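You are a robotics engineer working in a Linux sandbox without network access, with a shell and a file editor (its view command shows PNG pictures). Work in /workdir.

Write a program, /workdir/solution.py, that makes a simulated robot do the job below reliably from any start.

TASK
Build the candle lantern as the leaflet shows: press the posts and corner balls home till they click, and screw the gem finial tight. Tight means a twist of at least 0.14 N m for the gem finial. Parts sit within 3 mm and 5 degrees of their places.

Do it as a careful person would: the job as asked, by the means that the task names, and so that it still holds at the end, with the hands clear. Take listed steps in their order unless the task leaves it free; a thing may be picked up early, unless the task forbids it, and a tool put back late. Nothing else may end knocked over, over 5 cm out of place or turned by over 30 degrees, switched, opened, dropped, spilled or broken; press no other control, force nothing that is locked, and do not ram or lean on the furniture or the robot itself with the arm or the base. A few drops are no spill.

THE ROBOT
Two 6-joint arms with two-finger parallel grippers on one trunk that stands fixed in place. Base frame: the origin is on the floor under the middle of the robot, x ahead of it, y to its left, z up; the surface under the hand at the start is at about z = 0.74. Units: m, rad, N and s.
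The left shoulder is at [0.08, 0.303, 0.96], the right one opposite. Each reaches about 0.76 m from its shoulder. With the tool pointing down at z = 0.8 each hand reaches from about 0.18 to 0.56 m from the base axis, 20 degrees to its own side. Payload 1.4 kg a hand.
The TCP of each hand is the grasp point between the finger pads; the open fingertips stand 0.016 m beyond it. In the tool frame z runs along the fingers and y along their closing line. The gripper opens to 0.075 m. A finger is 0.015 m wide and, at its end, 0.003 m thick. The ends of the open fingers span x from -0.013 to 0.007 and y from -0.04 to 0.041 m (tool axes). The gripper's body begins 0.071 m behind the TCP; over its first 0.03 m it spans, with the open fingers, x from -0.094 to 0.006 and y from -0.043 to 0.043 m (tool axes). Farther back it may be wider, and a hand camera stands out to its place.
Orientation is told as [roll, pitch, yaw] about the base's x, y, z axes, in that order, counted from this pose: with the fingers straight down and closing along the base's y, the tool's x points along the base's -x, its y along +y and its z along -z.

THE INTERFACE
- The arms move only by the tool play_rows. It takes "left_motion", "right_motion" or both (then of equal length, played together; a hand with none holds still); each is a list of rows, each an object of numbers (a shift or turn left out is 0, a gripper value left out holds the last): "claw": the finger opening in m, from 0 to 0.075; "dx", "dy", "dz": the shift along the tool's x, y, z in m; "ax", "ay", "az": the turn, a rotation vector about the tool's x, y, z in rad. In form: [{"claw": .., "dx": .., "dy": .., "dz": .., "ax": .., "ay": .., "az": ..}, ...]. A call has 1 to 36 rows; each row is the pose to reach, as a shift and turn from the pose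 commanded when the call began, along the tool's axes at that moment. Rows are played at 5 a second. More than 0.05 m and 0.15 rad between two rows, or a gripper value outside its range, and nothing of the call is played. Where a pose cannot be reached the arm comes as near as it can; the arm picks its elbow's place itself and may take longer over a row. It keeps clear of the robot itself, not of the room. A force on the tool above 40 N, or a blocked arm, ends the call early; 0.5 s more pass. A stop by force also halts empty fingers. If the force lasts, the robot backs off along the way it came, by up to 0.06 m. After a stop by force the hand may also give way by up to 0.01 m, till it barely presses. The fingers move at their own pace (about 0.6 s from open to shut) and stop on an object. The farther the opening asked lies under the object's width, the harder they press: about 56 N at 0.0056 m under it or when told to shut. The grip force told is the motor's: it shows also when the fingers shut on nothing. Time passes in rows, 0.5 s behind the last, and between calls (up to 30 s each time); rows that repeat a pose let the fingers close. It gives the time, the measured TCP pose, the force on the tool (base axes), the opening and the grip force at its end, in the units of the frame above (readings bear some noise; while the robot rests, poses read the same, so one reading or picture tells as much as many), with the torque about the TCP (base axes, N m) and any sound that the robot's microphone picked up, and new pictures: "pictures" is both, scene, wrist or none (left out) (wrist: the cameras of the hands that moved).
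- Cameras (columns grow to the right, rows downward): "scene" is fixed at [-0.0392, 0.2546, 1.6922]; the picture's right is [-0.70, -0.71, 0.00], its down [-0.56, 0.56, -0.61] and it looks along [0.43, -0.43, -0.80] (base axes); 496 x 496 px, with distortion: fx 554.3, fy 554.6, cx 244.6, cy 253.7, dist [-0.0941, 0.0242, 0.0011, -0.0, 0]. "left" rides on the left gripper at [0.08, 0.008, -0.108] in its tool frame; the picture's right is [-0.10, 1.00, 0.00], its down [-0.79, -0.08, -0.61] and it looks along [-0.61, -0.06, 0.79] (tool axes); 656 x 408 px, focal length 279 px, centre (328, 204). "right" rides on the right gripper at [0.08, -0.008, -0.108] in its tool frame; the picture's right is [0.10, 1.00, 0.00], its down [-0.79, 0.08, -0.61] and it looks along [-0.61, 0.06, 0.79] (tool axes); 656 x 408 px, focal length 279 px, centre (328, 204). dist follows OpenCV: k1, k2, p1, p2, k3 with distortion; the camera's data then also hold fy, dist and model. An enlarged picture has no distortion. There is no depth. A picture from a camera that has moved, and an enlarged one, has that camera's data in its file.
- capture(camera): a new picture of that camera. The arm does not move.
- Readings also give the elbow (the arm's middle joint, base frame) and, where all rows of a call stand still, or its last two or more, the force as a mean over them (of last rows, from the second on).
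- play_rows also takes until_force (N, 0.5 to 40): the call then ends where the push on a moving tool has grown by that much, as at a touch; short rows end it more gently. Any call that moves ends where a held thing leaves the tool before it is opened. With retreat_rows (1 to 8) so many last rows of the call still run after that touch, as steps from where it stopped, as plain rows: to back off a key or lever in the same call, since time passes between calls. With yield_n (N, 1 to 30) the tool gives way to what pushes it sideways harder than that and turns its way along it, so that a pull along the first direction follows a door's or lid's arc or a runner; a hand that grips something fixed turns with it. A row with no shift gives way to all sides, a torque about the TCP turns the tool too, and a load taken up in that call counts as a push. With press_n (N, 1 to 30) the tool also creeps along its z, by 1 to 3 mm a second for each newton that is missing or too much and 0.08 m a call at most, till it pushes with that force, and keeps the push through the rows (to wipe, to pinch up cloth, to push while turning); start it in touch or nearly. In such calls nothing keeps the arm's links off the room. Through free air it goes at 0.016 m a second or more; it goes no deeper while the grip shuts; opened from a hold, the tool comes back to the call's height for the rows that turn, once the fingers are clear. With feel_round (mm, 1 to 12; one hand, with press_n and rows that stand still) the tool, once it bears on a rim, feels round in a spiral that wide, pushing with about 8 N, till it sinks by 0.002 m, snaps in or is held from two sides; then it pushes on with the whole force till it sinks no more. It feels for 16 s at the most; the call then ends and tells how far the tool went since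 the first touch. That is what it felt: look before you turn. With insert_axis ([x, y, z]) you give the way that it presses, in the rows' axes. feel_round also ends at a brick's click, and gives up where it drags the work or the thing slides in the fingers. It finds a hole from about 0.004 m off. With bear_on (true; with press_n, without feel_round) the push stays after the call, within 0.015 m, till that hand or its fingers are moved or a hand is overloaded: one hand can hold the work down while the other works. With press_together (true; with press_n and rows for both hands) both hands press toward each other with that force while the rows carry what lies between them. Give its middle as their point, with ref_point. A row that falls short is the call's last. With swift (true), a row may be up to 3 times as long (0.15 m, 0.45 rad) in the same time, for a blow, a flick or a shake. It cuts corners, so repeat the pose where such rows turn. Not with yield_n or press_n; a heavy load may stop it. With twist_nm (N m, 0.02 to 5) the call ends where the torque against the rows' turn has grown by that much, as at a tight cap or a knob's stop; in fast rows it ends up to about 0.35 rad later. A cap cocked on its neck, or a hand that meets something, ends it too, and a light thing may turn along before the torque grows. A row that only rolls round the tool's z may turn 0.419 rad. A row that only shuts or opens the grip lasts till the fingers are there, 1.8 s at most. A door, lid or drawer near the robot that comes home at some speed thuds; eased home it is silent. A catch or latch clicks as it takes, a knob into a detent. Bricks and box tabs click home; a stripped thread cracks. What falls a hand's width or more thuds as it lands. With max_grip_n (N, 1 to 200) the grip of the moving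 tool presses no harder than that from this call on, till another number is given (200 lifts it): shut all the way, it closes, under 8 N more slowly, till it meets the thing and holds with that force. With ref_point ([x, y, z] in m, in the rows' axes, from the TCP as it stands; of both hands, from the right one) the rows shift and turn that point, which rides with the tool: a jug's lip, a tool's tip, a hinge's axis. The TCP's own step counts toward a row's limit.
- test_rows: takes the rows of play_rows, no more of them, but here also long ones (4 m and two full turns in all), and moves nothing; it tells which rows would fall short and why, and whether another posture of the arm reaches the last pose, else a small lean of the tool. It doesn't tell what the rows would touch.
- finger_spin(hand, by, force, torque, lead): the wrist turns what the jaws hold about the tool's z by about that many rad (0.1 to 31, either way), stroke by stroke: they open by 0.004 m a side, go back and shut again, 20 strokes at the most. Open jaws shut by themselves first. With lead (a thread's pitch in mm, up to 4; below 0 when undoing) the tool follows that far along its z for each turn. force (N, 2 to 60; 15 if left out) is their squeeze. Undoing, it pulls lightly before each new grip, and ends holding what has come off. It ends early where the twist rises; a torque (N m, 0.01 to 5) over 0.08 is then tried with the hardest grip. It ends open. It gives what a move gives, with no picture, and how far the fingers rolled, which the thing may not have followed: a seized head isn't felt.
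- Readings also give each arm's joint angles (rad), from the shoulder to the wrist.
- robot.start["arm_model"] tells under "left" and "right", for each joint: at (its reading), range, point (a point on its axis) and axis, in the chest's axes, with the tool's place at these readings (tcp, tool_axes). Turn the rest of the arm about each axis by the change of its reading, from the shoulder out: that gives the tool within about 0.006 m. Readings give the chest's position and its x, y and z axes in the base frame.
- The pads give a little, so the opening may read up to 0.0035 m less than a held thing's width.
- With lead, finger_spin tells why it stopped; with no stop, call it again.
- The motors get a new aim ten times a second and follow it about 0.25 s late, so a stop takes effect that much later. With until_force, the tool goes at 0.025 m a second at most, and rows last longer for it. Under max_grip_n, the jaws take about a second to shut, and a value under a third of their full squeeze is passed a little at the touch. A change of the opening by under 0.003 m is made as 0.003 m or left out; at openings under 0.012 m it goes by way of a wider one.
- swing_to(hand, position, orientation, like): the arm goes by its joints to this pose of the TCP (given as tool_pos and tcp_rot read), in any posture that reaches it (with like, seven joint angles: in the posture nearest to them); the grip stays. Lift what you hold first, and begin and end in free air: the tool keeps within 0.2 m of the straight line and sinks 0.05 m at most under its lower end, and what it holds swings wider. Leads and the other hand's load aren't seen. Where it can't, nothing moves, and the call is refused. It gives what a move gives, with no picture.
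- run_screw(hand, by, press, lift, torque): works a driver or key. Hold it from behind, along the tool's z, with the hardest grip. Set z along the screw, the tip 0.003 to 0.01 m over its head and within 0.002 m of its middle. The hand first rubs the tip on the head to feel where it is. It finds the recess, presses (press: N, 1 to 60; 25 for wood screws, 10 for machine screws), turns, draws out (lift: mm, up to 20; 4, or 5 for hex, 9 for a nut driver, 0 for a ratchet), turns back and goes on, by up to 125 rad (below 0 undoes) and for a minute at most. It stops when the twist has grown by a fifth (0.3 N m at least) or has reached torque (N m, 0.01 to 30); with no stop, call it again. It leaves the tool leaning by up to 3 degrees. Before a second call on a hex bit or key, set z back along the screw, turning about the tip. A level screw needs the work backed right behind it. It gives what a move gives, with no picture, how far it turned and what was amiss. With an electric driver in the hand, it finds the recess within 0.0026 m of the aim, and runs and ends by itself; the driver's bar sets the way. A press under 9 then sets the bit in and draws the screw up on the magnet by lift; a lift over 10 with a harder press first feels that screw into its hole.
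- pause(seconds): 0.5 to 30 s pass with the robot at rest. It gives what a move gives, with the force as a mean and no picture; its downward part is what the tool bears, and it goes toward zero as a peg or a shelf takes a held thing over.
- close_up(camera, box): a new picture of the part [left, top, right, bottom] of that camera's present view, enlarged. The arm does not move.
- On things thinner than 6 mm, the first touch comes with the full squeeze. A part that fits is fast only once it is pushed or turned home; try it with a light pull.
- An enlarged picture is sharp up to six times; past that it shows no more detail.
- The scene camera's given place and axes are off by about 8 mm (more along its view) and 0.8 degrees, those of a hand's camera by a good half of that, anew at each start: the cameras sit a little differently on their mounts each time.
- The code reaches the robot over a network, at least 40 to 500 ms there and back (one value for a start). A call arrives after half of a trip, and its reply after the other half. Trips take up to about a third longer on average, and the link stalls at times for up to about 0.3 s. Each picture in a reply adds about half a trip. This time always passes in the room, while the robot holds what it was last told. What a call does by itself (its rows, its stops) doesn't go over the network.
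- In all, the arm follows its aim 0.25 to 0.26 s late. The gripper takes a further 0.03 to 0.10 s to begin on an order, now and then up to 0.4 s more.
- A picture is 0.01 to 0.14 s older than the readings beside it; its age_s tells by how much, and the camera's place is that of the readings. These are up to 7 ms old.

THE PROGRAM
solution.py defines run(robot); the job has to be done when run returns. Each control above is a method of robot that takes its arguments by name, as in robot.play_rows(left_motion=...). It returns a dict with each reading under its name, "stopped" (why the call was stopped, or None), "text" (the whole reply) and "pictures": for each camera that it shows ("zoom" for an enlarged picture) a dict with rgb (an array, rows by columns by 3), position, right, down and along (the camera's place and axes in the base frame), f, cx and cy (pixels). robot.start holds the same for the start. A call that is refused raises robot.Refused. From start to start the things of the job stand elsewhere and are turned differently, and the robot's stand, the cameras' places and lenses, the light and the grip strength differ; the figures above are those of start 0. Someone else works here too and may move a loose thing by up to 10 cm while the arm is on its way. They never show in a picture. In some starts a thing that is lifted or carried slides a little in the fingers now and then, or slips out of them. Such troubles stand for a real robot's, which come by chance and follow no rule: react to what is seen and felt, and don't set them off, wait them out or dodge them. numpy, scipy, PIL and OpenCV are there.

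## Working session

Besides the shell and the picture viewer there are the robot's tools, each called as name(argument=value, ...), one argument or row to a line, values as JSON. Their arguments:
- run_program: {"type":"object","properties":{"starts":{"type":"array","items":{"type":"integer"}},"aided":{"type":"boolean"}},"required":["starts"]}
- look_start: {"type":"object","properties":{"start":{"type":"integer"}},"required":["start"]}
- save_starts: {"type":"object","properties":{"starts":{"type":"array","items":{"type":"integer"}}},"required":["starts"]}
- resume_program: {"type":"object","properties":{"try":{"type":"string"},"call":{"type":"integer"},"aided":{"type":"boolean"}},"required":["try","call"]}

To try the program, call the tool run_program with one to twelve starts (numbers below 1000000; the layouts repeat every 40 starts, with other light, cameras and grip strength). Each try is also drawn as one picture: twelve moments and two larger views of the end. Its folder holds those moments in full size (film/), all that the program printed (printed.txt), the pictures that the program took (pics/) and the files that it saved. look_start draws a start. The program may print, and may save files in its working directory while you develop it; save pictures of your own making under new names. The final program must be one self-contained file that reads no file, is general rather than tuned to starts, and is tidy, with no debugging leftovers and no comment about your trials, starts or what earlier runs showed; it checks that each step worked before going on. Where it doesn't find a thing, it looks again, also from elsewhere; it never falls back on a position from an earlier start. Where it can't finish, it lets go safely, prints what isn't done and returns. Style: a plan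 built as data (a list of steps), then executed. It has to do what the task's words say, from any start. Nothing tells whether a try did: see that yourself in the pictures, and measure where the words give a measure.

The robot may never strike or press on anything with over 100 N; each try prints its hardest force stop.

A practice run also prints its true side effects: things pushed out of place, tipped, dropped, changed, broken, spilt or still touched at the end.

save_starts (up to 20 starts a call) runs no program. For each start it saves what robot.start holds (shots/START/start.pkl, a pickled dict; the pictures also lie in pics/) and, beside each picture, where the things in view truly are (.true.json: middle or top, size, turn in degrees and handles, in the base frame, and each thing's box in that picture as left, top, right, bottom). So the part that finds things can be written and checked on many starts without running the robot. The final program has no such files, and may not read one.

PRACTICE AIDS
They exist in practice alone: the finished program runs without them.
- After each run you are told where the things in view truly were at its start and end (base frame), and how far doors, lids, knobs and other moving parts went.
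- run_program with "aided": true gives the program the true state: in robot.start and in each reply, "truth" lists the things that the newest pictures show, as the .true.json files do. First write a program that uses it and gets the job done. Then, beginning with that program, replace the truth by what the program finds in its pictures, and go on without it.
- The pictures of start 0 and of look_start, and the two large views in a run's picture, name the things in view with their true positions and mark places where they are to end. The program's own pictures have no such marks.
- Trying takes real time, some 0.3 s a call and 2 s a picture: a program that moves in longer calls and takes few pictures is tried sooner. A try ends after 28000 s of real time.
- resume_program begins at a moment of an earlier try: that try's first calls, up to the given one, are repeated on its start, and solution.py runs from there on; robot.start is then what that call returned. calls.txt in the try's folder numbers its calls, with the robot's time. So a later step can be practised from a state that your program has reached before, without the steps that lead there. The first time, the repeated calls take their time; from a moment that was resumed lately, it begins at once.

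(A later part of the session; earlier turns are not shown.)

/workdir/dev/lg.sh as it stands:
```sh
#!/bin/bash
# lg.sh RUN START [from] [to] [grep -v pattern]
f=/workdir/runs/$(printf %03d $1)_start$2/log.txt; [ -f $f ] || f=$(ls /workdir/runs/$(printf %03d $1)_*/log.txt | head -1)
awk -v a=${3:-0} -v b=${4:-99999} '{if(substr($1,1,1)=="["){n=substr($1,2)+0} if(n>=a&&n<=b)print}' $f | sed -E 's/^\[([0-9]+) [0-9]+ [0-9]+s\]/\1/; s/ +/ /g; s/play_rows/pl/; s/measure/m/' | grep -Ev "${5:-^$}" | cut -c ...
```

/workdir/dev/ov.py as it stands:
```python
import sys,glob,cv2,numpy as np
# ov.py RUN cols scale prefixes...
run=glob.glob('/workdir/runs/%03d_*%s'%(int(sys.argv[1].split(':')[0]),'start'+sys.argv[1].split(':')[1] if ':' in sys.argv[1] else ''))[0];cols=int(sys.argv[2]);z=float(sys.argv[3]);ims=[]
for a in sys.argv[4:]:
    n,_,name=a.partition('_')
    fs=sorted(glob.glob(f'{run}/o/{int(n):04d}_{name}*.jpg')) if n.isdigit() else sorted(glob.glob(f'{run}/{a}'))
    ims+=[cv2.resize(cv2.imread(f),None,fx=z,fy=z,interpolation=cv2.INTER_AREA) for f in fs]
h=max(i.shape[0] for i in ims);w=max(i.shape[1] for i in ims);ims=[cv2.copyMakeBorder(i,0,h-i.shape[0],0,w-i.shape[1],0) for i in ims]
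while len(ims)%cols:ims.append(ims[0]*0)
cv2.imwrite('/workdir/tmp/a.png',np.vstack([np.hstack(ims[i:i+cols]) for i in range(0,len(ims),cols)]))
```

```bash
cd /workdir; cat src/d_vision.py
```

```text
# ---------------------------------------------------------------------------
# Pictures and the fitting of shapes to them
# ---------------------------------------------------------------------------

DIRECTIONS = 12
GLARE = 238


class Lens:
    """A camera's pinhole data and its place as the robot reads it."""

    def __init__(self, data):
        self.height, self.width = np.shape(data["rgb"])[:2]
        self.f, self.centre = float(data["f"]), np.float32([data["cx"], data["cy"]]) - 0.5
        axes = np.array([data["right"], data["down"], data["along"]]).T
        self.read_pose = pose(data["position"], Rotation.from_matrix(axes).as_matrix())

    def project(self, points):
        return points[..., :2] / np.maximum(points[..., 2:], 1e-3) * self.f + self.centre

    def rays(self, pixels):
        flat = (np.asarray(pixels, float) - self.centre) / self.f
        return unit(np.concatenate([flat, np.ones(flat.shape[:-1] + (1,))], -1))

    def shows(self, points, border=3):
        u, v = np.moveaxis(self.project(points), -1, 0)
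        return ((points[..., 2] > 0.03) & (u > border) & (v > border)
                & (u < self.width - 1 - border) & (v < self.height - 1 - border))


class Picture(Lens):
    """One picture with the edge maps derived from it."""

    def __init__(self, data, level=160.0):
        super().__init__(data)
        self.level = level
        self.rgb = np.asarray(data["rgb"], np.float32)
        self.soft = cv2.GaussianBlur(self.rgb, (0, 0), 0.8)
        wide = cv2.GaussianBlur(self.rgb, (0, 0), 1.2)
        self.slopes = [cv2.Sobel(wide, cv2.CV_32F, 1 - k, k) / 8 for k in (0, 1)]
        steepness = np.sqrt((self.slopes[0] ** 2 + self.slopes[1] ** 2).mean(2))
        self.floor = float(np.clip(2.2 * np.median(steepness), 1.5, 4.0))
        self.maps = {}

    def sample(self, pixels):
        pixels = np.asarray(pixels, np.float32)
        return cv2.remap(self.soft, pixels.reshape(len(pixels), -1, 2), None, cv2.INTER_LINEAR,
                         borderMode=cv2.BORDER_REPLICATE).reshape(pixels.shape[:-1] + (3,))

    def share(self, tint, pixels):
        """The share of the pixels (last axis but one) that have this tint."""
        if tint not in self.maps:
            red, _, blue = np.moveaxis(self.soft, 2, 0)
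            warmth, light = (red - blue) / (red + blue + 10), self.soft.mean(2) / self.level
            self.maps[tint] = (warmth > tint[0]) & (warmth < tint[1]) & (light > tint[2]) & (light < tint[3])
        u, v = np.moveaxis(np.rint(pixels).astype(np.int32), -1, 0)
        inside = (u >= 0) & (v >= 0) & (u < self.width) & (v < self.height)
        return (self.maps[tint].take(v * self.width + u, mode="clip") & inside).sum(-1) / np.maximum(inside.sum(-1), 1)

    def edge_maps(self, slack):
        """Per direction, how well an edge within about slack pixels stands out from its surroundings."""
        if 0 not in self.maps:
            xx, yy, xy = ((a * b).mean(2) for a, b in ((self.slopes[0],) * 2, (self.slopes[1],) * 2, self.slopes))
            root = np.sqrt((xx - yy) ** 2 + 4 * xy ** 2)
            strength = root / (root + self.floor ** 2)
            angle = np.arctan2(2 * xy, xx - yy)
            self.maps[0] = np.array([strength * np.maximum(np.cos(angle - 2 * math.pi * k / DIRECTIONS), 0) ** 4
                                     for k in range(DIRECTIONS)], np.float32)
        if slack not in self.maps:
            disc = cv2.getStructuringElement(cv2.MORPH_ELLIPSE, (2 * (slack // 2) + 1,) * 2)
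            near = [cv2.GaussianBlur(cv2.dilate(m, disc), (0, 0), 0.5 * slack) for m in self.maps[0]]
            self.maps[slack] = np.array([m - 0.5 * cv2.blur(m, (8 * slack + 15,) * 2) for m in near])
        return self.maps[slack]

    def edge_score(self, slack, pixels, directions):
        u, v = np.rint(pixels[..., 0]).astype(np.int32), np.rint(pixels[..., 1]).astype(np.int32)
        inside = (u >= 0) & (v >= 0) & (u < self.width) & (v < self.height)
        index = (directions * self.height + v) * self.width + u
        return self.edge_maps(slack).take(index, mode="clip") * inside


def direction_bins(normals):
    return np.rint(np.arctan2(normals[..., 1], normals[..., 0]) * DIRECTIONS / math.pi).astype(np.int32) % DIRECTIONS


class Outline:
    """The edges of a shape at pose T that a camera can see, as they would lie in a picture."""

    def __init__(self, picture, camera, shape, T, screens=(), limit=500):
        self.picture = picture
        eye, to_camera = camera[:3, 3], inv(camera)
        own_eye = moved(inv(T), eye)
        points, tangents, weights, dark = shape.edges(own_eye)
        self.whole = weights.sum()
        keep = np.flatnonzero(picture.shows(moved(to_camera @ T, points), 5))
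        keep = keep[~shape.hides(own_eye, points[keep])]
        for screen, place, margin in screens:
            keep = keep[~screen.hides(moved(inv(place), eye), moved(inv(place) @ T, points[keep]), margin)]
        self.seen = weights[keep].sum()
        everywhere = picture.project(moved(to_camera @ T, points[keep])).astype(np.float32)
        if len(keep) > limit:
            keep = keep[np.linspace(0, len(keep) - 1, limit).astype(int)]
        self.points, self.weights, self.dark = points[keep], weights[keep], dark[keep]
        world = moved(T, self.points)
        c = moved(to_camera, world)
        self.pixels = picture.project(c)
        lens = np.zeros((len(c), 2, 3))
        lens[:, 0, 0] = lens[:, 1, 1] = 1
        lens[:, :, 2] = -c[:, :2] / c[:, 2:]
        self.scale = picture.f / c[:, 2]
        lens = lens * self.scale[:, None, None] @ to_camera[:3, :3]
        self.flow = np.concatenate([lens, np.cross((world - T[:3, 3])[:, None], lens)], 2)
        along = np.einsum("nij,nj->ni", lens, tangents[keep] @ T[:3, :3].T)
        self.weights = self.weights * np.clip(1.5 * np.linalg.norm(along, axis=1) / self.scale, 0, 1)
        self.along = unit(along)
        self.normals = self.along[:, ::-1] * [1, -1]
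        self.jacobian = np.einsum("ni,nij->nj", self.normals, self.flow)
        aside, ahead = (np.abs(np.float32(way) @ everywhere.T - np.float32((way * self.pixels).sum(1))[:, None])
                        for way in (self.normals, self.along))
        crowded = ((aside > 0.6) & (aside < 3) & (ahead < 0.5 * shape.spacing * MM * self.scale[:, None])).any(1)
        self.weights = self.weights * np.where(crowded, 0.25, 1)

    def candidates(self, reach):
        """Offsets and strengths of the picture's edges on a line across each point, and whether glare hides them."""
        steps = np.arange(-reach - 2, reach + 3.0)
        pixels = (self.pixels[:, None, None] + steps[:, None, None] * self.normals[:, None, None]
                  + np.array([-2.0, 0, 2])[:, None] * self.along[:, None, None])
        colours = self.picture.sample(pixels)
        across = (colours[:, 2:] - colours[:, :-2]).mean(2) / 2
        lengthwise = (colours[:, 1:-1, 2] - colours[:, 1:-1, 0]) / 4
        steep = np.sqrt((across ** 2).mean(2))
        left, mid, right = steep[:, :-2], steep[:, 1:-1], steep[:, 2:]
        offsets = steps[2:-2] + np.clip(0.5 * (left - right) / np.minimum(left - 2 * mid + right, -1e-6), -0.5, 0.5)
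        strength = mid ** 2 / (mid ** 2 + self.picture.floor ** 2 + 6 * (lengthwise[:, 1:-1] ** 2).mean(2))
        wrong_side = self.dark[:, None] * across[:, 1:-1].sum(2) > 0
        strength = strength * ((mid > left) & (mid >= right)) * np.where(wrong_side, 0.15, 1)
        glare = colours[:, np.abs(steps) < 4].min((1, 2, 3)) > GLARE
        return offsets, strength * (0.6 + 0.4 * mid / (mid.max(1, keepdims=True) + 1e-6)), glare


class Fit:
    """A fitted pose; info is what the pictures alone tell about it, around the point T nudged by pull."""

    def __init__(self, T, info=None, pull=None, support=0.0, seen=0.0, length=0.0, surprise=0.0):
        self.T, self.info, self.pull, self.support, self.seen, self.length = T, info, pull, support, seen, length
        self.score = support - 0.004 * surprise
        self.evidence = length * (self.score - 0.4)


def rough_steps(outlines, cov, wanted):
    """The few most promising steps from the outlines' pose, by a coarse-to-fine random search."""
    flow = np.concatenate([o.flow for o in outlines])
    values, vectors = np.linalg.eigh(cov)
    root = vectors * np.sqrt(np.maximum(values, 0))
    _, travel, axes = np.linalg.svd((flow @ root).reshape(-1, 6) / math.sqrt(len(flow)), full_matrices=False)
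    root = root @ axes.T
    slack = 2
    while np.prod(np.maximum(2.2 * travel / slack, 1)) > 3000:
        slack *= 2
    rng = np.random.default_rng(0)
    cells = np.prod(np.maximum(2.2 * travel / slack, 1))
    draws = rng.normal(size=(int(200 + 3 * cells), 6)) * np.where(travel > slack / 3, 1.25, 0)
    draws[0] = 0
    while True:
        score = 0
        for o in outlines:
            shifts = (draws @ (o.flow @ root).reshape(-1, 6).T).astype(np.float32).reshape(len(draws), -1, 2)
            score = score + o.picture.edge_score(slack, o.pixels + shifts, direction_bins(o.normals)) @ o.weights
        score = score / sum(o.weights.sum() for o in outlines) - 0.004 * (draws ** 2).sum(1)
        draws, best = draws[np.argsort(-score)], []
        while len(draws) and len(best) < (wanted if slack == 1 else 12):
            best.append(draws[0])
            draws = draws[np.linalg.norm((draws - draws[0]) * travel, axis=1) > max(2.5, slack)]
        if slack == 1:
            return [root @ z for z in best]
        jitter = rng.normal(size=(150, 1, 6)) * np.minimum(0.45 * slack / np.maximum(travel, 1e-9), 0.8)
        jitter[0] = 0
        draws, slack = (np.array(best) + jitter).reshape(-1, 6), slack // 2


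def refine(pictures, camera, shape, start, prior, cov, screens):
    """Pulls the shape's edges onto the pictures' edges, from a start within a few pixels."""
    T, stiffness = start, np.linalg.inv(cov)
    for widths in ((2.0, 1.6, 1.3, 1.0), (1.0, 0.8, 0.8, 0.8)):
        outlines = [o for o in (Outline(p, camera, shape, T, screens) for p in pictures) if len(o.points) > 3]
        if not outlines:
            return Fit(T)
        offsets, strength, glare = (np.concatenate(part) for part in zip(*(o.candidates(6) for o in outlines)))
        jacobian, weights, scale = (np.concatenate([getattr(o, name) for o in outlines])
                                    for name in ("jacobian", "weights", "scale"))
        variance = (0.4 ** 2 + (0.08 * MM * scale) ** 2) * max(4, weights.sum() / 30)
        step, away = np.zeros(6), gap(T, prior)
        for width in widths:
            misfit = offsets - (jacobian @ step)[:, None]
            match = strength * np.exp(-0.5 * misfit ** 2 / (width ** 2 + (0.1 * MM * scale[:, None]) ** 2))
            share = match / (match.sum(1, keepdims=True) + 0.15)
            trust = weights * share.sum(1) / variance
            target = (share * offsets).sum(1) / np.maximum(share.sum(1), 1e-9)
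            info, pull = jacobian.T * trust @ jacobian, jacobian.T @ (trust * target)
            step = np.linalg.solve(info + stiffness, pull - stiffness @ away)
        T = nudged(T, step)
    telling = weights * np.where(glare, 0.2, 1)
    length, away = sum(o.seen for o in outlines), gap(T, prior)
    return Fit(T, info, pull - info @ step, telling @ match.max(1) / telling.sum(), min(1.0, length / outlines[0].whole),
               length * telling.sum() / weights.sum(), away @ stiffness @ away)


def fit_shape(pictures, camera, shape, T, cov, screens=(), tries=3):
    """The pose near T (covariance cov) at which the shape explains the pictures best."""
    outlines = [o for o in (Outline(p, camera, shape, T, screens, 200) for p in pictures) if len(o.points) > 3]
    if not outlines:
        return Fit(T)
    fits = [refine(pictures, camera, shape, nudged(T, step), T, cov, screens)
            for step in rough_steps(outlines, cov, tries)]
    return max(fits, key=lambda fit: fit.score)


def sightings(picture, camera, kind, rests, allowed):
    """(score, pose) of the best places on the table at which the picture shows such a thing, for each way to lie."""
    eye, axes = camera[:3, 3], camera[:3, :3]
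    size = kind.radius * picture.f / (1.15 * (eye[2] - TABLE))
    slack = int(np.clip(2 ** round(math.log2(size / 9)), 1, 8))
    floor = TABLE + (0 if kind in FLAT else MAT / 2)
    pixels = np.mgrid[0:picture.width:slack, 0:picture.height:slack].reshape(2, -1).T
    rays, tiles = picture.rays(pixels) @ axes.T, np.floor(pixels / (0.4 * picture.f)) @ [1, 100]
    found = []
    for number, rest in enumerate(rests):
        spots = eye + rays * (floor + moved(rest, kind.middle)[2] - eye[2]) / np.minimum(rays[:, 2:], -0.05)
        usable = allowed(spots)
        for tile in np.unique(tiles[usable]):
            here = spots[usable & (tiles == tile)]
            shifts = np.float32((here - here.mean(0)) @ axes)[:, None]
            for yaw in kind.yaws(rest, 1.3 * slack / min(size, 90)):
                T = pose(here.mean(0), (yawed(yaw) @ rest)[:3, :3]) @ pose(-kind.middle)
                score = placings(picture, inv(camera) @ T, kind, shifts, slack)
                for _ in range(3):
                    best = score.argmax()
                    found.append((score[best], number, pose(here[best] - here.mean(0)) @ T))
                    score[np.linalg.norm(here - here[best], axis=1) < 0.7 * kind.radius] = 0
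    kept = []
    for score, number, T in sorted(found, key=lambda entry: -entry[0])[:300]:
        middle = moved(T, kind.middle)
        if score > 0 and all(number != n or np.linalg.norm(middle - m) > 0.7 * kind.radius for _, _, n, m in kept):
            kept.append((score, T, number, middle))
    return [entry[:2] for entry in kept]


def placings(picture, view, kind, shifts, slack):
    """How well edges and colour match a thing at this pose in the camera's frame, for each of the shifts."""
    core, score = np.float32(moved(view, kind.core)), np.zeros(len(shifts))
    likely = picture.share(kind.tint, picture.project(core[::4] + shifts)) > 0.3
    if likely.any():
        eye = inv(view)[:3, 3]
        points, tangents, weights, _ = kind.shape.edges(eye)
        marks = np.searchsorted(np.cumsum(weights), (np.arange(60) + 0.5) / 60 * weights.sum())
        marks = marks[~kind.shape.hides(eye, points[marks])]
        seen = np.float32(moved(view, points[marks]))
        along = picture.project(seen + MM * tangents[marks] @ view[:3, :3].T) - picture.project(seen)
        edges = picture.edge_score(slack, picture.project(seen + shifts[likely]), direction_bins(along[:, ::-1] * [1, -1]))
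        colour = picture.share(kind.tint, picture.project(core + shifts[likely]))
        score[likely] = (edges.mean(1) + 0.1) * np.minimum(1.25 * colour, 1)
    return score


def ball_attitudes(picture, camera, T):
    """The two likeliest poses of a ball at T that turn its hole towards the camera, if any do."""
    view = inv(camera) @ T
    steps = np.arange(3000) + 0.5
    ways = np.c_[np.cos(2.4 * steps), np.sin(2.4 * steps), 1 - steps / 1500]
    ways[:, :2] *= np.sqrt(1 - ways[:, 2:] ** 2)
    ways = ways[ways @ unit(view[:3, 3]) < -0.25]
    first = unit(np.cross(ways, (0.6, 0.8, 0)))
    angles = np.linspace(0, 2 * math.pi, 20, endpoint=False)[:, None, None]
    ring = (np.cos(angles) * first + np.sin(angles) * np.cross(ways, first)).transpose(1, 0, 2)
    hole, lip, flat, rim = (picture.project(view[:3, 3] + (8 * ways[:, None] + radius * ring) * MM)
                            for radius in (2, 3.7, 6.2, 8.26))
    slack = 4 if picture.f / view[2, 3] > 3 / MM else 2
    edges = sum(picture.edge_score(slack, circle, direction_bins(
        (np.roll(circle, 1, 1) - np.roll(circle, -1, 1))[..., ::-1] * [1, -1])).mean(1) for circle in (lip, rim)) / 2
    inside, around = (picture.sample(circle).mean(2) for circle in (hole, flat))
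    contrast = np.abs(around.mean(1) - inside.mean(1)) / (around.mean(1) + inside.mean(1) + 10)
    score, found = edges + np.minimum(contrast, 0.25) - around.std(1) / around.mean(1), []
    while len(found) < 2 and score.max() > 0.35:
        way = ways[score.argmax()]
        swing = Rotation.align_vectors([-camera[:3, :3] @ way], [T[:3, 2]])[0]
        found.append(pose(T[:3, 3], swing.as_matrix() @ T[:3, :3]))
        score[ways @ way > 0.97] = 0
    return found


def hole_score(picture, camera, holed, blank):
    """How well the edges of a ball's hole show, less the unevenness of the flat around it."""
    ring = np.array([(r * math.cos(a), r * math.sin(a), -8) for r in (5.2, 6.2, 7.2) for a in np.arange(24) * 15 * DEG])
    flat = picture.sample(picture.project(moved(inv(camera) @ holed.T, ring * MM))).mean(1)
    gain = (holed.support * holed.length - blank.support * blank.length) / max(holed.length - blank.length, 20)
    return gain - 1.5 * min(flat.std() / flat.mean(), 0.15)


def fit_part(picture, camera, body, T, cov, screens, tries=3):
    """As fit_shape; but the thing may also lie at an echo of that pose, and a ball may have its hole anywhere else."""
    fit = blank = fit_shape([picture], camera, body.shape, T, cov, screens, tries)
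    if body.kind and fit.support < 0.8:
        echoes = [fit_shape([picture], camera, body.shape, fit.T @ echo, spread(3 * MM, 0.7 * DEG), screens, 2)
                  for echo in body.kind.echoes]
        fit = max([fit] + [echo for echo in echoes if echo.support > fit.support + 0.1], key=lambda entry: entry.evidence)
    if body.kind is not BALL or fit.seen < 0.3:
        return fit
    sight, options = unit(camera[:3, 3] - T[:3, 3]), []
    if sight @ T[:3, 2] < -0.2:
        swing = Rotation.align_vectors([UP if sight[2] > 0.4 else sight], [T[:3, 2]])[0].as_matrix()
        blank = fit_shape([picture], camera, body.shape, pose(T[:3, 3], swing @ T[:3, :3]), cov, screens, tries)
        hidden = fit.length < blank.length + 20
        options.append((0.25 if hidden else hole_score(picture, camera, fit, blank) + 0.12, fit))
    for there in ball_attitudes(picture, camera, max(fit, blank, key=lambda entry: entry.evidence).T):
        holed = fit_shape([picture], camera, body.shape, there, spread(0.5 * MM, 4 * DEG), screens, 1)
        options.append((hole_score(picture, camera, holed, blank), holed))
    return max(options + [(0.24, blank)], key=lambda option: option[0])[1]
```

```bash
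cd /workdir; ls runs/036_start48/o | sed -n '/^108/p;/^109/p;/^11/p' | tr '\n' ' '; python dev/ov.py 36:48 4 0.6 1087 1090 1094 1101 1105 1107 1114 1121 1128 1135 1140 1151 1164 1165 1172 1173
```

```text
1080_ball4.jpg 1081_right.jpg 1085_plinth.jpg 1085_tray.jpg 1086_ball4.jpg 1087_ball4.jpg 1090_ball4.jpg 1091_right.jpg 1094_ball4.jpg 1095_right.jpg 1101_ball4.jpg 1102_ball4.jpg 1105_ball4.jpg 1107_ball4.jpg 1108_ball4.jpg 1112_ball4.jpg 1114_ball4.jpg 1115_ball4.jpg 1119_ball4.jpg 1121_ball4.jpg 1122_ball4.jpg 1126_ball4.jpg 1128_ball4.jpg 1129_ball4.jpg 1133_ball4.jpg 1135_ball4.jpg 1136_ball4.jpg 1140_ball4.jpg 1145_ball4.jpg 1149_ball4.jpg 1151_ball4.jpg 1152_left.jpg 1157_ball4.jpg 1158_left.jpg 1164_ball4.jpg 1165_ball4.jpg 1166_ball4.jpg 1170_ball4.jpg 1172_ball4.jpg 1173_ball4.jpg 1174_ball4.jpg 1175_ball4.jpg 1176_ball4.jpg 1177_ball4.jpg 
```

View /workdir/tmp/a.png

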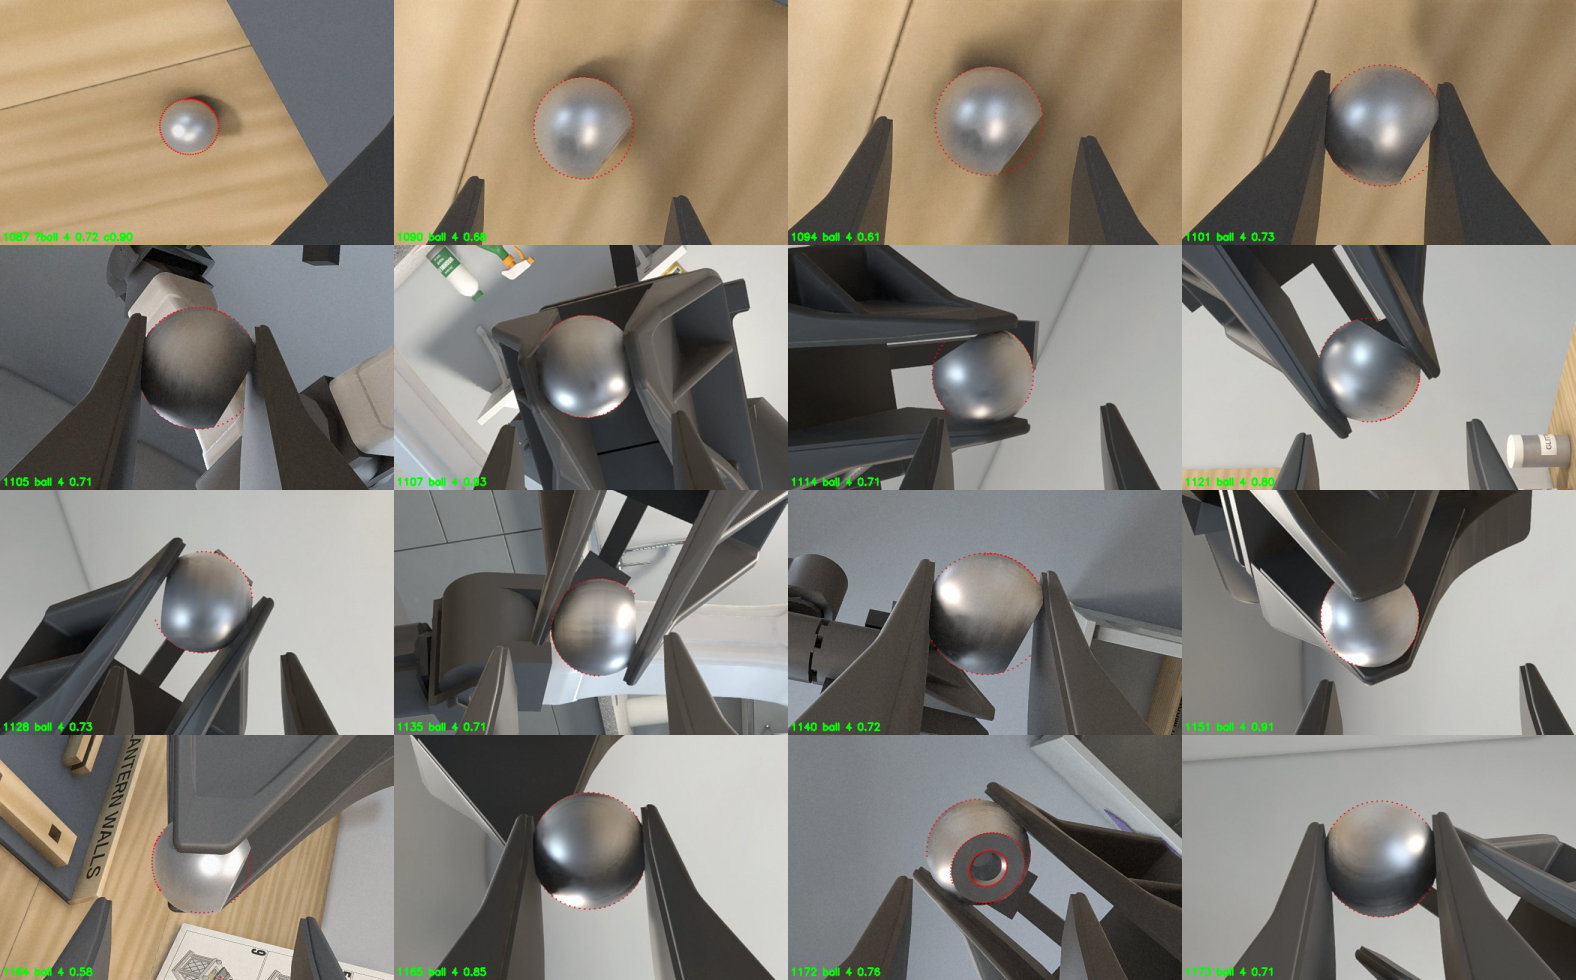

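```bash
cd /workdir; cat dev/off.py; cat dev/ed.py; cat src/e_kin.py; sed -n 1,117p src/a_geom.py | grep -n "def tool_pose" -A8; grep -n "SHORT" runs/036_start58/log.txt | cut -c1-260 | head
```

```text
# offline loader with checkpoints
import os,pickle,glob,json,time
os.chdir('/workdir/tmp')
for f in sorted(glob.glob('/workdir/src/*.py'))+['/workdir/dev/hook.py']:exec(compile(open(f).read(),f,'exec'))
def ck(run,start,n=None):
    fs=sorted(glob.glob('/workdir/runs/%03d_start%d/ck*.pkl'%(run,start)))
    f=fs[-1] if n is None else [x for x in fs if int(x[-8:-4])==n][0]
    return restore(None,f)
def runpic(run,name):
    f=glob.glob('/workdir/runs/%03d_*%s/pics/%s*.json'%(run[0],'start%d'%run[1],name))
    f=[x for x in f if 'true' not in x][0];d=json.load(open(f));d['rgb']=cv2.imread(f[:-5]+'.png')[:,:,::-1];return d
def callpic(run,start,n):
    d='/workdir/runs/%03d_start%d/'%(run,start)
    calls=[l.split() for l in open(d+'calls.txt') if l[0].isdigit()]
    ns=[int(c[0]) for c in calls if c[3] in('capture','close_up')]
    fs=sorted((f for f in glob.glob(d+'pics/*.png') if not os.path.basename(f).startswith('000')),key=lambda f:int(os.path.basename(f).split('_')[0]))
    f=fs[ns.index(n)-len(ns)];j=json.load(open(f[:-4]+'.json'));j['rgb']=cv2.imread(f)[:,:,::-1];return j
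def edit(p,*pairs):
    p='/workdir/src/'+p if '/' not in p else p
    s=open(p).read()
    for a,b in pairs:
        assert s.count(a)==1,(p,a,s.count(a))
        s=s.replace(a,b)
    open(p,'w').write(s)
def between(p,a,b,new):
    p='/workdir/src/'+p if '/' not in p else p
    s=open(p).read();i=s.index(a);j=s.index(b,i) if b else len(s)
    open(p,'w').write(s[:i]+new+s[j:])


# ---------------------------------------------------------------------------
# Kinematics
# ---------------------------------------------------------------------------

class Chain:
    """One arm's geometry. Joints: swing, shoulder, elbow, wrist pitch, wrist side, roll."""

    def __init__(self, model, chest):
        used = [k for k, axis in enumerate(model["axis"]) if any(axis)]
        at, limits = np.array(model["at"])[used], np.array(model["range"])[used]
        base, shoulder, elbow, wrist, side, _ = np.array(model["point"])[used] + chest
        axes, reach = np.array(model["tool_axes"]), np.array(model["tcp"]) + chest - wrist
        pitch_axis, side_axis = np.array(model["axis"])[used][[3, 4]]
        link = unit(np.cross(pitch_axis, side_axis))
        link *= np.sign(link @ (side - wrist))
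        self.base = np.r_[base[:2], shoulder[2]]
        self.offset = np.linalg.norm((shoulder - base)[:2])
        self.upper, self.fore = np.linalg.norm(elbow - shoulder), np.linalg.norm(wrist - elbow)
        self.link = link @ (side - wrist)
        self.hand = axes @ (reach - self.link * link) * [1, 0, 1]
        self.crook = at[2] - math.acos(unit(elbow - shoulder) @ unit(wrist - elbow))
        half = np.diff(limits, axis=1)[:, 0] / 2
        swings = np.sort(np.sign(self.base[1]) * np.array([-1.42, 2.5]))    # inwards, the trunk is in the way
        self.low = np.r_[swings[0], limits[1, 0], self.crook, -half[3:]]
        self.high = np.r_[swings[1], limits[1:3, 1], half[3:]]

    def frames(self, q):
        """Joint points (..., 6, 3), joint axes (..., 6, 3) and the tool pose (..., 4, 4)."""
        q = np.asarray(q, float)[..., None]
        swing, shoulder, elbow, pitch, side, roll = np.moveaxis(q, -2, 0)
        out = np.concatenate([np.cos(swing), np.sin(swing), 0 * swing], -1)
        across = np.cross(UP, out)

        def way(angle):
            return np.sin(angle) * out + np.cos(angle) * UP

        total = shoulder + elbow + pitch
        points = [self.base + 0 * out, self.base + self.offset * out]
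        for length, angle in ((self.upper, shoulder), (self.fore, shoulder + elbow - self.crook), (self.link, total)):
            points.append(points[-1] + length * way(angle))
        back = way(total + math.pi / 2)
        z = np.cos(side) * way(total) - np.sin(side) * across
        x = np.cos(roll) * back + np.sin(roll) * np.cross(z, back)
        T = np.zeros(q.shape[:-2] + (4, 4))
        T[..., :3, :] = np.stack([x, np.cross(z, x), z, points[-1] + self.hand[0] * x + self.hand[2] * z], -1)
        T[..., 3, 3] = 1
        return np.stack(points + points[-1:], -2), np.stack([UP + 0 * out, across, across, across, back, z], -2), T

    def tool(self, q):
        return self.frames(q)[2]

    def jacobian(self, q):
        points, axes, T = self.frames(q)
        return np.vstack([np.cross(axes, T[:3, 3] - points).T, axes.T])

    def solve(self, T):
        """Joint angles for tool poses, and the room (rad) to the nearest limit; below 0 is out of reach."""
        x, z = T[..., :3, 0], T[..., :3, 2]
        hub = T[..., :3, 3] - self.hand[0] * x - self.hand[2] * z - self.base
        swing = np.arctan2(hub[..., 1], hub[..., 0])
        out = np.stack([np.cos(swing), np.sin(swing), 0 * swing], -1)
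        side = -np.arcsin(np.clip((z * np.cross(UP, out)).sum(-1), -1, 1))
        total = np.arctan2((z * out).sum(-1), z[..., 2]) % (2 * math.pi)
        back = np.cos(total)[..., None] * out - np.sin(total)[..., None] * UP
        roll = np.arctan2((x * np.cross(z, back)).sum(-1), (x * back).sum(-1))
        far = np.hypot(hub[..., 0], hub[..., 1]) - self.offset - self.link * np.sin(total)
        high = hub[..., 2] - self.link * np.cos(total)
        cosine = (far ** 2 + high ** 2 - self.upper ** 2 - self.fore ** 2) / (2 * self.upper * self.fore)
        bend = np.arccos(np.clip(cosine, -1, 1))
        shoulder = np.arctan2(far, high) - np.arctan2(self.fore * np.sin(bend), self.upper + self.fore * np.cos(bend))
        q = np.stack([swing, shoulder, bend + self.crook, total - shoulder - bend - self.crook, side, roll], -1)
        room = np.minimum(q - self.low, self.high - q)
        room[..., 2] = np.minimum(0.8 * (1 - cosine), self.high[2] - q[..., 2])
        return q, room.min(-1)


def read_pose(reply, hand):
    return pose(reply[hand + "_tool_pos"], Rotation.from_euler("xyz", reply[hand + "_tcp_rot"]).as_matrix() @ FINGERS_DOWN)
110:def tool_pose(p, yaw=0.0, tilt=0.0, lean=0.0):
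111-    """Fingers down, then leant about the finger width, tilted away from the camera, and yawed."""
112-    return pose(p, turn([0, 0, yaw]) @ turn([0, -tilt, 0]) @ turn([lean, 0, 0]) @ FINGERS_DOWN)
113-
114-
115-def spread(shift, angle):
116-    """A pose covariance from standard deviations."""
117-    return np.diag(np.r_[np.broadcast_to(shift, 3), np.broadcast_to(angle, 3)] ** 2)
735:[643 862 138s]    SHORT left hand out of reach, approached as far as the arm can: row 7 (row 7: the arm would meet the robot's body; short by 0.005 m and 0.017 rad)
747:[653 869 140s]    SHORT left hand out of reach, approached as far as the arm can: row 1 (row 1: the arm would meet the robot's body; short by 0.012 m and 0.0 rad)
749:[654 871 140s]    SHORT left hand out of reach, approached as far as the arm can: row 7 (row 7: the arm would meet the robot's body; short by 0.005 m and 0.017 rad)
760:[663 877 142s]    SHORT left hand out of reach, approached as far as the arm can: row 1 (row 1: the arm would meet the robot's body; short by 0.005 m and 0.017 rad)
762:[664 879 142s]    SHORT left hand out of reach, approached as far as the arm can: row 7 (row 7: the arm would meet the robot's body; short by 0.005 m and 0.017 rad)
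```

```bash
cd /workdir; cat dev/hook.py; cat dev/m2.py; sed -n 85,138p src/b_shape.py
```

```text
# ======================= development hook =======================
import pickle,time,io,sys,os,traceback
np.set_printoptions(suppress=True,linewidth=200,precision=2)
U=np.array([MM]*3+[DEG]*3)
LOG=open('log.txt','w');STATE=dict(n=0,pic=0,t=0);T00=time.process_time()
import resource
def log(*a):
    m=resource.getrusage(resource.RUSAGE_SELF).ru_maxrss/1e3
    if m>STATE.get('mem',0)+15:STATE['mem']=m;a=a+('MEM %.0f'%m,)
    print('[%d %.0f %.0fs]'%(STATE['n'],STATE['t'],time.process_time()-T00),*a,file=LOG,flush=True)
def brief(r):
    o=[]
    for h in('left','right'):
        if STATE.get('hand')in(h,'both') and h+'_force' in r:o.append('F%s T%s w%.1f'%(np.round(r[h+'_force'],0),np.round(r[h+'_torque'],2),r[h+'_opening']*1e3))
    ex={k:v for k,v in r.items() if not k.startswith(('left','right','chest')) and k not in('text','t','pictures','truth') and v}
    return ' '.join(o)+' '+(str(ex) if ex else '')
class Cap(BaseException):pass
class Spy:
    def __init__(s,r):s.r=r;s.start=r.start;s.Refused=r.Refused
    def __getattr__(s,n):
        f=getattr(s.r,n)
        def g(**k):
            if STATE['n']>STATE.get('cap',2600):raise Cap()
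            STATE['n']+=1;r=f(**k);STATE['t']=r.get('t',STATE['t']);STATE['hand']=k.get('hand') or ('left' if 'left_motion' in k else 'right')
            if r.get('truth'):STATE['truth']=r['truth']
            if n=='test_rows':
                if 'every row is in reach' not in r['text']:log('test_rows',r['text'][:260].replace('\n',' '))
            elif n not in('capture','close_up'):
                rows=k.get('left_motion')or k.get('right_motion')or[]
                log(n,STATE['hand'][0],len(rows),np.array([rows[-1].get(x,0) for x in ROW_KEYS])/U if rows else'',{a:b for a,b in k.items() if'motion'not in a and b!=200}or'',brief(r))
                if 'out of reach' in r['text']:log('   SHORT',[l for l in r['text'].split('\n') if 'out of reach' in l][0][:220])
                if r.get('stopped'):log('   TEXT',' | '.join(l for l in r['text'].split('\n') if not l.startswith(('left','right','chest','t:')))[:500])
            return r
        return g
def overlay(S,camera,pic,body,fit,tag):
    if not SAVE:return
    im=(255*(pic.rgb[:,:,::-1]/255.)**.85).astype(np.uint8)
    if fit.T is not None:
        o=Outline(pic,camera,body.shape,fit.T,STATE['screens'],1200)
        for u in o.pixels:cv2.circle(im,tuple(np.int32(u*16)),9,(0,0,255),-1,cv2.LINE_AA,4)
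    cv2.putText(im,tag,(4,400),0,.55,(0,255,0),2)
    os.makedirs('o',exist_ok=True);cv2.imwrite('o/%04d_%s.jpg'%(STATE['n'],getattr(body,'name','').replace(' ','')),im,[cv2.IMWRITE_JPEG_QUALITY,85])
SAVE=True
def wrap(cls,name):
    f=getattr(cls,name)
    def d(g):setattr(cls,name,lambda *a,**k:g(f,*a,**k));return g
    return d
@wrap(Station,'screens')
def _(f,*a,**k):STATE['screens']=f(*a,**k);return STATE['screens']
@wrap(Station,'measure')
def _(f,S,camera,pictures,body,*a,**k):
    C=camera.pose();before=inv(C)@body.pose();r=f(S,camera,pictures,body,*a,**k);fit=S.fit
    d=gap(C@inv(camera.pose())@body.pose(),C@before)/U
    log('  measure',camera.name[0],body.name,r,'sup %.2f seen %.2f surp %.0f'%(fit.support,fit.seen,getattr(fit,'surprise',-1)),'moved',np.round(d,1),'z%.1f'%(pictures.f/279))
    if r is not None:overlay(S,C,pictures,body,fit,'%d %s %.2f'%(STATE['n'],body.name,fit.support))
    return r
@wrap(Station,'examine')
def _(f,S,camera,wide,body,guess):
    fit,T,pic=f(S,camera,wide,body,guess)
    log('  examine',body.name,'sup %.2f seen %.2f col %.2f'%(fit.support,fit.seen,fit.colour),np.round(moved(fit.T,body.kind.middle),3),'tilt %.0f/%.0f'%(tilt_of(fit.T)/DEG,tilt_of(T)/DEG))
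    overlay(S,camera.pose(),S.picture,body,fit,'%d ?%s %.2f c%.2f'%(STATE['n'],body.name,fit.support,fit.colour))
    return fit,T,pic
KINDS={n:v for n,v in globals().items() if isinstance(v,Kind)}
def report(S):
    for b in S.located():
        T=b.pose();log('   ',b.name,getattr(b.parent,'name','room'),np.round(moved(T,b.kind.middle)*1e3,1),'yaw %.0f tilt %.0f'%(yaw_of(T)/DEG,tilt_of(T)/DEG))
def checkpoint(S,tag):
    class P(pickle.Pickler):
        def persistent_id(s,o):
            if isinstance(o,Spy):return'robot'
            if isinstance(o,Kind):return[n for n,v in KINDS.items() if v is o][0]
            if isinstance(o,type) and globals().get(o.__name__)is o and o.__module__==Station.__module__:return o.__name__
    keep={k:S.__dict__.pop(k) for k in('fit','picture') if k in S.__dict__}
    with open('ck%04d.pkl'%STATE['n'],'wb') as f:P(f).dump((S,STATE['n']))
    S.__dict__.update(keep);log('CHECKPOINT',tag)
def restore(robot,path):
    class Un(pickle.Unpickler):
        def persistent_load(s,i):return robot if i=='robot' else globals()[i]
    S,STATE['n']=Un(open(path,'rb')).load();return S
RESUME=None;UPTO=99
def FIX(S):pass
def run(robot):
    spy=Spy(robot);S=None;troubles=[]
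    global log
    log0=log
    def log(*a):
        log0(*a)
        if a[0]=='TROUBLE':troubles.append('%d %s'%(STATE['n'],str(a[3])[:48].replace('the ','')))
    try:
        if RESUME:
            S=restore(spy,RESUME if isinstance(RESUME,str) else RESUME(robot));FIX(S)
        else:
            S=Builder(spy);S.done=0
        STATE['S']=S
        while S.done<min(UPTO,len(PLAN)):
            step=PLAN[S.done];checkpoint(S,step.name)
            carry_out(S,step);S.done+=1
        checkpoint(S,'end')
    except Trouble as e:print('STOP',step.name,e)
    except Cap:print('CAP',step.name)
    except Exception:log(traceback.format_exc());print(traceback.format_exc()[-500:])
    STATE['cap']=STATE['n']+200
    try:report(S);withdraw(S)
    except (Exception,Cap):log(traceback.format_exc());print(traceback.format_exc()[-300:])
    print('calls',STATE['n'],'done',S.done,'; '.join(troubles)[:400])
        marks = other.marks.copy()
        marks[:, :12] = (marks[:, :12].reshape(-1, 3) @ T[:3, :3].T).reshape(-1, 12)
        marks[:, :3] += T[:3, 3]
        self.marks = np.vstack([self.marks, marks * np.r_[np.ones(12), other.spacing / self.spacing, 1]])
        for corners in other.corners:
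            self.solid(moved(T, corners) / MM)
        return self

    def edges(self, eye):
        """Points, tangents, weights and dark sides of the edges turned towards an eye (own frame)."""
        m = self.marks
        sight = unit(eye - m[:, :3])
        facing_a, facing_b = (m[:, 6:9] * sight).sum(1), (m[:, 9:12] * sight).sum(1)
        keep = np.maximum(facing_a, facing_b) > 0.02
        sliver = (np.minimum(facing_a, facing_b) > 0) & (np.minimum(facing_a, facing_b) < 0.08)
        found = [np.c_[m[:, :6], m[:, 12] * np.where(sliver, 0.3, 1), m[:, 13]][keep]]
        for at, ((r0, z0), (r1, z1)), weight in self.cones:
            out, up = unit([z1 - z0, r0 - r1])
            flat = eye[:2] - at
            cosine = (out * r0 - up * (eye[2] - z0)) / (out * np.linalg.norm(flat) + 1e-12)
            if abs(cosine) < 0.95:
                count = max(1, round((z1 - z0) / MM / self.spacing))
                for side in (1, -1):
                    angle = math.atan2(flat[1], flat[0]) + side * math.acos(cosine)
                    way = np.array([math.cos(angle), math.sin(angle)])
                    a, b = np.r_[at + r0 * way, z0], np.r_[at + r1 * way, z1]
                    points = a + np.outer((np.arange(count) + 0.5) / count, b - a)
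                    found.append(np.c_[points, np.tile(np.r_[unit(b - a), weight, 0], (count, 1))])
        for radius, cut in self.spheres:
            distance = np.linalg.norm(eye)
            a = unit(np.cross(eye, np.eye(3)[np.argmin(np.abs(eye))]))
            b = np.cross(eye / distance, a)
            angles = np.linspace(0, 2 * math.pi, 72, endpoint=False)[:, None]
            rim = np.cos(angles) * a + np.sin(angles) * b
            points = eye * (radius / distance) ** 2 + rim * radius * math.sqrt(1 - (radius / distance) ** 2)
            found.append(np.c_[points, np.cross(eye / distance, rim), np.ones(72), np.zeros(72)][points[:, 2] > cut])
        found = np.vstack(found)
        return found[:, :3], found[:, 3:6], found[:, 6], found[:, 7]

    def hides(self, eye, points, margin=-0.25 * MM):
        """Which points lie behind or inside the solids, grown by the margin (own frame)."""
        hidden = np.zeros(len(points), bool)
        for planes in self.solids:
            at_eye = planes[:, :3] @ eye + planes[:, 3] - margin
            at_point = points @ planes[:, :3].T + planes[:, 3] - margin
            crossing = at_eye / np.where(at_eye == at_point, 1e-12, at_eye - at_point)
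            enter = np.where((at_eye > 0) & (at_point <= 0), crossing, 0).max(1)
            leave = np.where((at_eye <= 0) & (at_point > 0), crossing, 1).min(1)
            hidden |= (enter < leave) & ~((at_eye > 0) & (at_point > 0)).any(1)
        return hidden

    def distance(self, points):
        """A lower bound of each point's distance to the solids, negative inside (own frame)."""
        return np.min([(points @ planes[:, :3].T + planes[:, 3]).max(1) for planes in self.solids], axis=0)
```

```bash
cd /workdir; W=150 dev/lg.sh 36 58 615 680 'grep -v xxxx' | grep -v " m [lr] \(post\|left\|right\)" | head -80
```

```text
617 m r plinth True sup 0.76 seen 0.20 surp 1 moved [ 0.2 0. 0.1 0. -0. -0.1] z3.3
620 m r pane 2 True sup 0.55 seen 0.88 surp 1 moved [ 0.2 0.1 -0.1 -0.2 0. 0.1] z3.3
620 ALIGN [-0.11 0.77 8.04 -0.01 -0.16 -0.06] doubt 0.34
621 pl l 4 [12.79 -1.81 11.08 -0.12 0.2 -0.01] F[-0. 1. 0.] T[ 0.03 0. -0.04] w2.1 
622 pl l 13 [-0.42 -0.05 -1.57 -0.09 0.16 -0.01] F[-2. 11. -4.] T[-0.03 0.01 -0.06] w2.1 
622 DOWN [-1.76 -0.54 84.81 0.26 0.46 0.26]
623 m l pane 2 True sup 0.71 seen 0.57 surp 0 moved [ 0.1 0.1 -0.1 0.1 -0.1 -0.1] z1.6
624 m l plinth None sup 0.00 seen 0.00 surp -1 moved [-0. 0. 0. -0. 0. 0.] z1.3
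627 m r plinth True sup 0.73 seen 0.23 surp 1 moved [ 0.1 0.1 0.1 0.1 0. -0. ] z3.3
630 m r pane 2 True sup 0.50 seen 0.80 surp 0 moved [-0. 0.1 0. -0.1 0.2 -0. ] z3.2
631 pl l 5 [21.54 -1. 19.9 0.01 -0.22 -0.09] F[-1. 4. 0.] T[ 0.02 0.07 -0.03] w2.1 
632 pl l 1 [ 1.68 0.21 1.77 -0.06 0.02 0.02] F[ 4. -12. 2.] T[-0.01 0.03 0.03] w2.1 
632 DOWN [ 0.72 0.15 58.15 -0.01 0.24 0.23]
633 m l pane 2 True sup 0.72 seen 0.46 surp 17 moved [-0.5 -0.5 0.2 -0.3 0.1 -0.8] z1.6
634 m l plinth None sup 0.00 seen 0.00 surp -1 moved [ 0. 0. -0. -0. -0. -0.] z1.3
637 m r plinth True sup 0.74 seen 0.22 surp 3 moved [ 0.3 -0.2 -0.1 -0. -0. -0.1] z3.3
640 m r pane 2 True sup 0.47 seen 0.67 surp 1 moved [ 0.4 0. -0.3 -0.1 -0.3 0. ] z3.1
641 pl l 5 [19.73 -0.21 17.08 -0.89 0.21 -0.03] F[-0. 0. 2.] T[ 0. 0.06 -0.09] w2.1 
642 pl l 4 [10.01 -0.43 9.11 -0.02 0. -0.03] F[ 0. -0. 0.] T[ 0.02 0.09 -0.11] w2.1 
643 pl l 13 [-2.45 -0.19 -3.44 0.29 0.38 0.09] F[1. 0. 2.] T[-0.06 -0.12 -0.13] w2.1 
643 SHORT left hand out of reach, approached as far as the arm can: row 7 (row 7: the arm would meet the robot's body; short by 0.005 m and 0.017 rad)
643 DOWN [-2.74 -1.04 17.18 -0.01 0.84 -0.14]
644 m l pane 2 None sup 0.80 seen 0.11 surp -1 moved [ 0. 0. -0. 0. -0. -0.] z1.6
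645 m l plinth None sup 0.52 seen 0.01 surp -1 moved [ 0. 0. 0. -0. 0. -0.] z1.4
648 m r plinth True sup 0.85 seen 0.13 surp 0 moved [-0. 0. 0. 0. 0. -0.] z3.3
651 m r pane 2 False sup 0.41 seen 0.51 surp -1 moved [ 0. 0. 0. 0. -0. 0.] z2.9
652 m r pane 2 False sup 0.41 seen 0.52 surp -1 moved [ 0. 0. 0. -0. 0. -0.] z2.9
653 pl l 4 [19.98 -0.75 17.75 -0.26 -0.3 0.06] F[0. 0. 2.] T[-0.01 -0.14 -0.16] w2.1 
653 SHORT left hand out of reach, approached as far as the arm can: row 1 (row 1: the arm would meet the robot's body; short by 0.012 m and 0.0 rad)
654 pl l 13 [-11.83 0.49 -11.88 0.08 1.09 0.15] F[ 2. -5. 4.] T[-0.16 -0.62 -0.08] w2.1 
654 SHORT left hand out of reach, approached as far as the arm can: row 7 (row 7: the arm would meet the robot's body; short by 0.005 m and 0.017 rad)
654 DOWN [-6.32 0.94 15.39 0.65 2.38 0.1 ]
655 m l pane 2 None sup 0.84 seen 0.11 surp -1 moved [-0. 0. 0. -0. 0. 0.] z1.6
656 m l plinth None sup 0.24 seen 0.01 surp -1 moved [-0. 0. -0. -0. -0. 0.] z1.4
659 m r plinth True sup 0.83 seen 0.12 surp 2 moved [-2.7 0.8 0.1 0.1 0. 0.5] z3.3
662 m r pane 2 True sup 0.45 seen 0.50 surp 0 moved [ 0.6 0.1 -1.3 -0. -1. -1.2] z3.0
663 pl l 4 [14.91 0.51 9.25 -1.47 0.24 -0.83] F[ 2. -3. 3.] T[-0.13 -0.6 -0.08] w2.1 
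663 SHORT left hand out of reach, approached as far as the arm can: row 1 (row 1: the arm would meet the robot's body; short by 0.005 m and 0.017 rad)
664 pl l 13 [-11.71 0.93 -9.76 0.72 1.32 1.45] F[ 1. -4. 6.] T[-0.47 -0.73 0.06] w2.2 
664 SHORT left hand out of reach, approached as far as the arm can: row 7 (row 7: the arm would meet the robot's body; short by 0.005 m and 0.017 rad)
664 DOWN [-6.62 4.36 16.38 0.9 3.74 -2.22]
665 m l pane 2 True sup 0.58 seen 0.25 surp 2 moved [-0.1 -0.8 0.4 0.1 0.1 0.4] z1.6
666 m l plinth None sup 0.19 seen 0.01 surp -1 moved [ 0. 0. 0. -0. 0. -0.] z1.3
669 m r plinth True sup 0.81 seen 0.13 surp 12 moved [-0.4 2. 0.3 0. 0.2 0.1] z3.3
672 m r pane 2 True sup 0.48 seen 0.46 surp 15 moved [ 3. -1.1 1.6 -0.5 -1. -0.5] z3.1
672 IN [ 1.19 -0.22 15.13 1.05 2.69 -0.52]
673 pl l 2 [0. 0. 0. 0. 0. 0.] F[ 1. -0. 2.] T[-0.14 -0.12 0.04] w10.4 
674 pl l 10 [ -7.85 10.9 -62.44 -0.07 7.43 4.22] F[ 4. -7. -1.] T[-0.16 -0.03 -0.01] w10.4 
675 m l plinth False sup 0.11 seen 0.25 surp -1 moved [ 0. -0. 0. 0. -0. -0.] z2.2
676 m l pane 2 False sup 0.17 seen 0.30 surp -1 moved [ 0. 0. 0. -0. -0. -0.] z2.1
677 m r plinth False sup 0.37 seen 0.12 surp -1 moved [ 0. 0. 0. -0. 0. 0.] z3.3
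678 m r pane 2 False sup 0.37 seen 0.70 surp -1 moved [-0. 0. 0. 0. 0. -0.] z3.0
678 SEATED [False, False] [0. 0. 0. 0. 0. 0.]
678 TROUBLE right lattice pane : the pane 2 is not where it should be
679 pl l 27 [111.34 678.19 -25.91 -0.98 29.2 -55.75] F[-1. -0. -1.] T[-0.09 -0.07 0.03] w9.8 {'stopped': 'stopped in row 4 (left hand): the held thing
679 TEXT stopped in row 4 (left hand): the held thing left the tool; the commanded pose is now the md one
680 pl r 18 [ 103.38 70.61 -206.47 52.13 29.49 94.6 ] F[-2. 2. -2.] T[-0.03 -0.03 0.04] w14.1 
```

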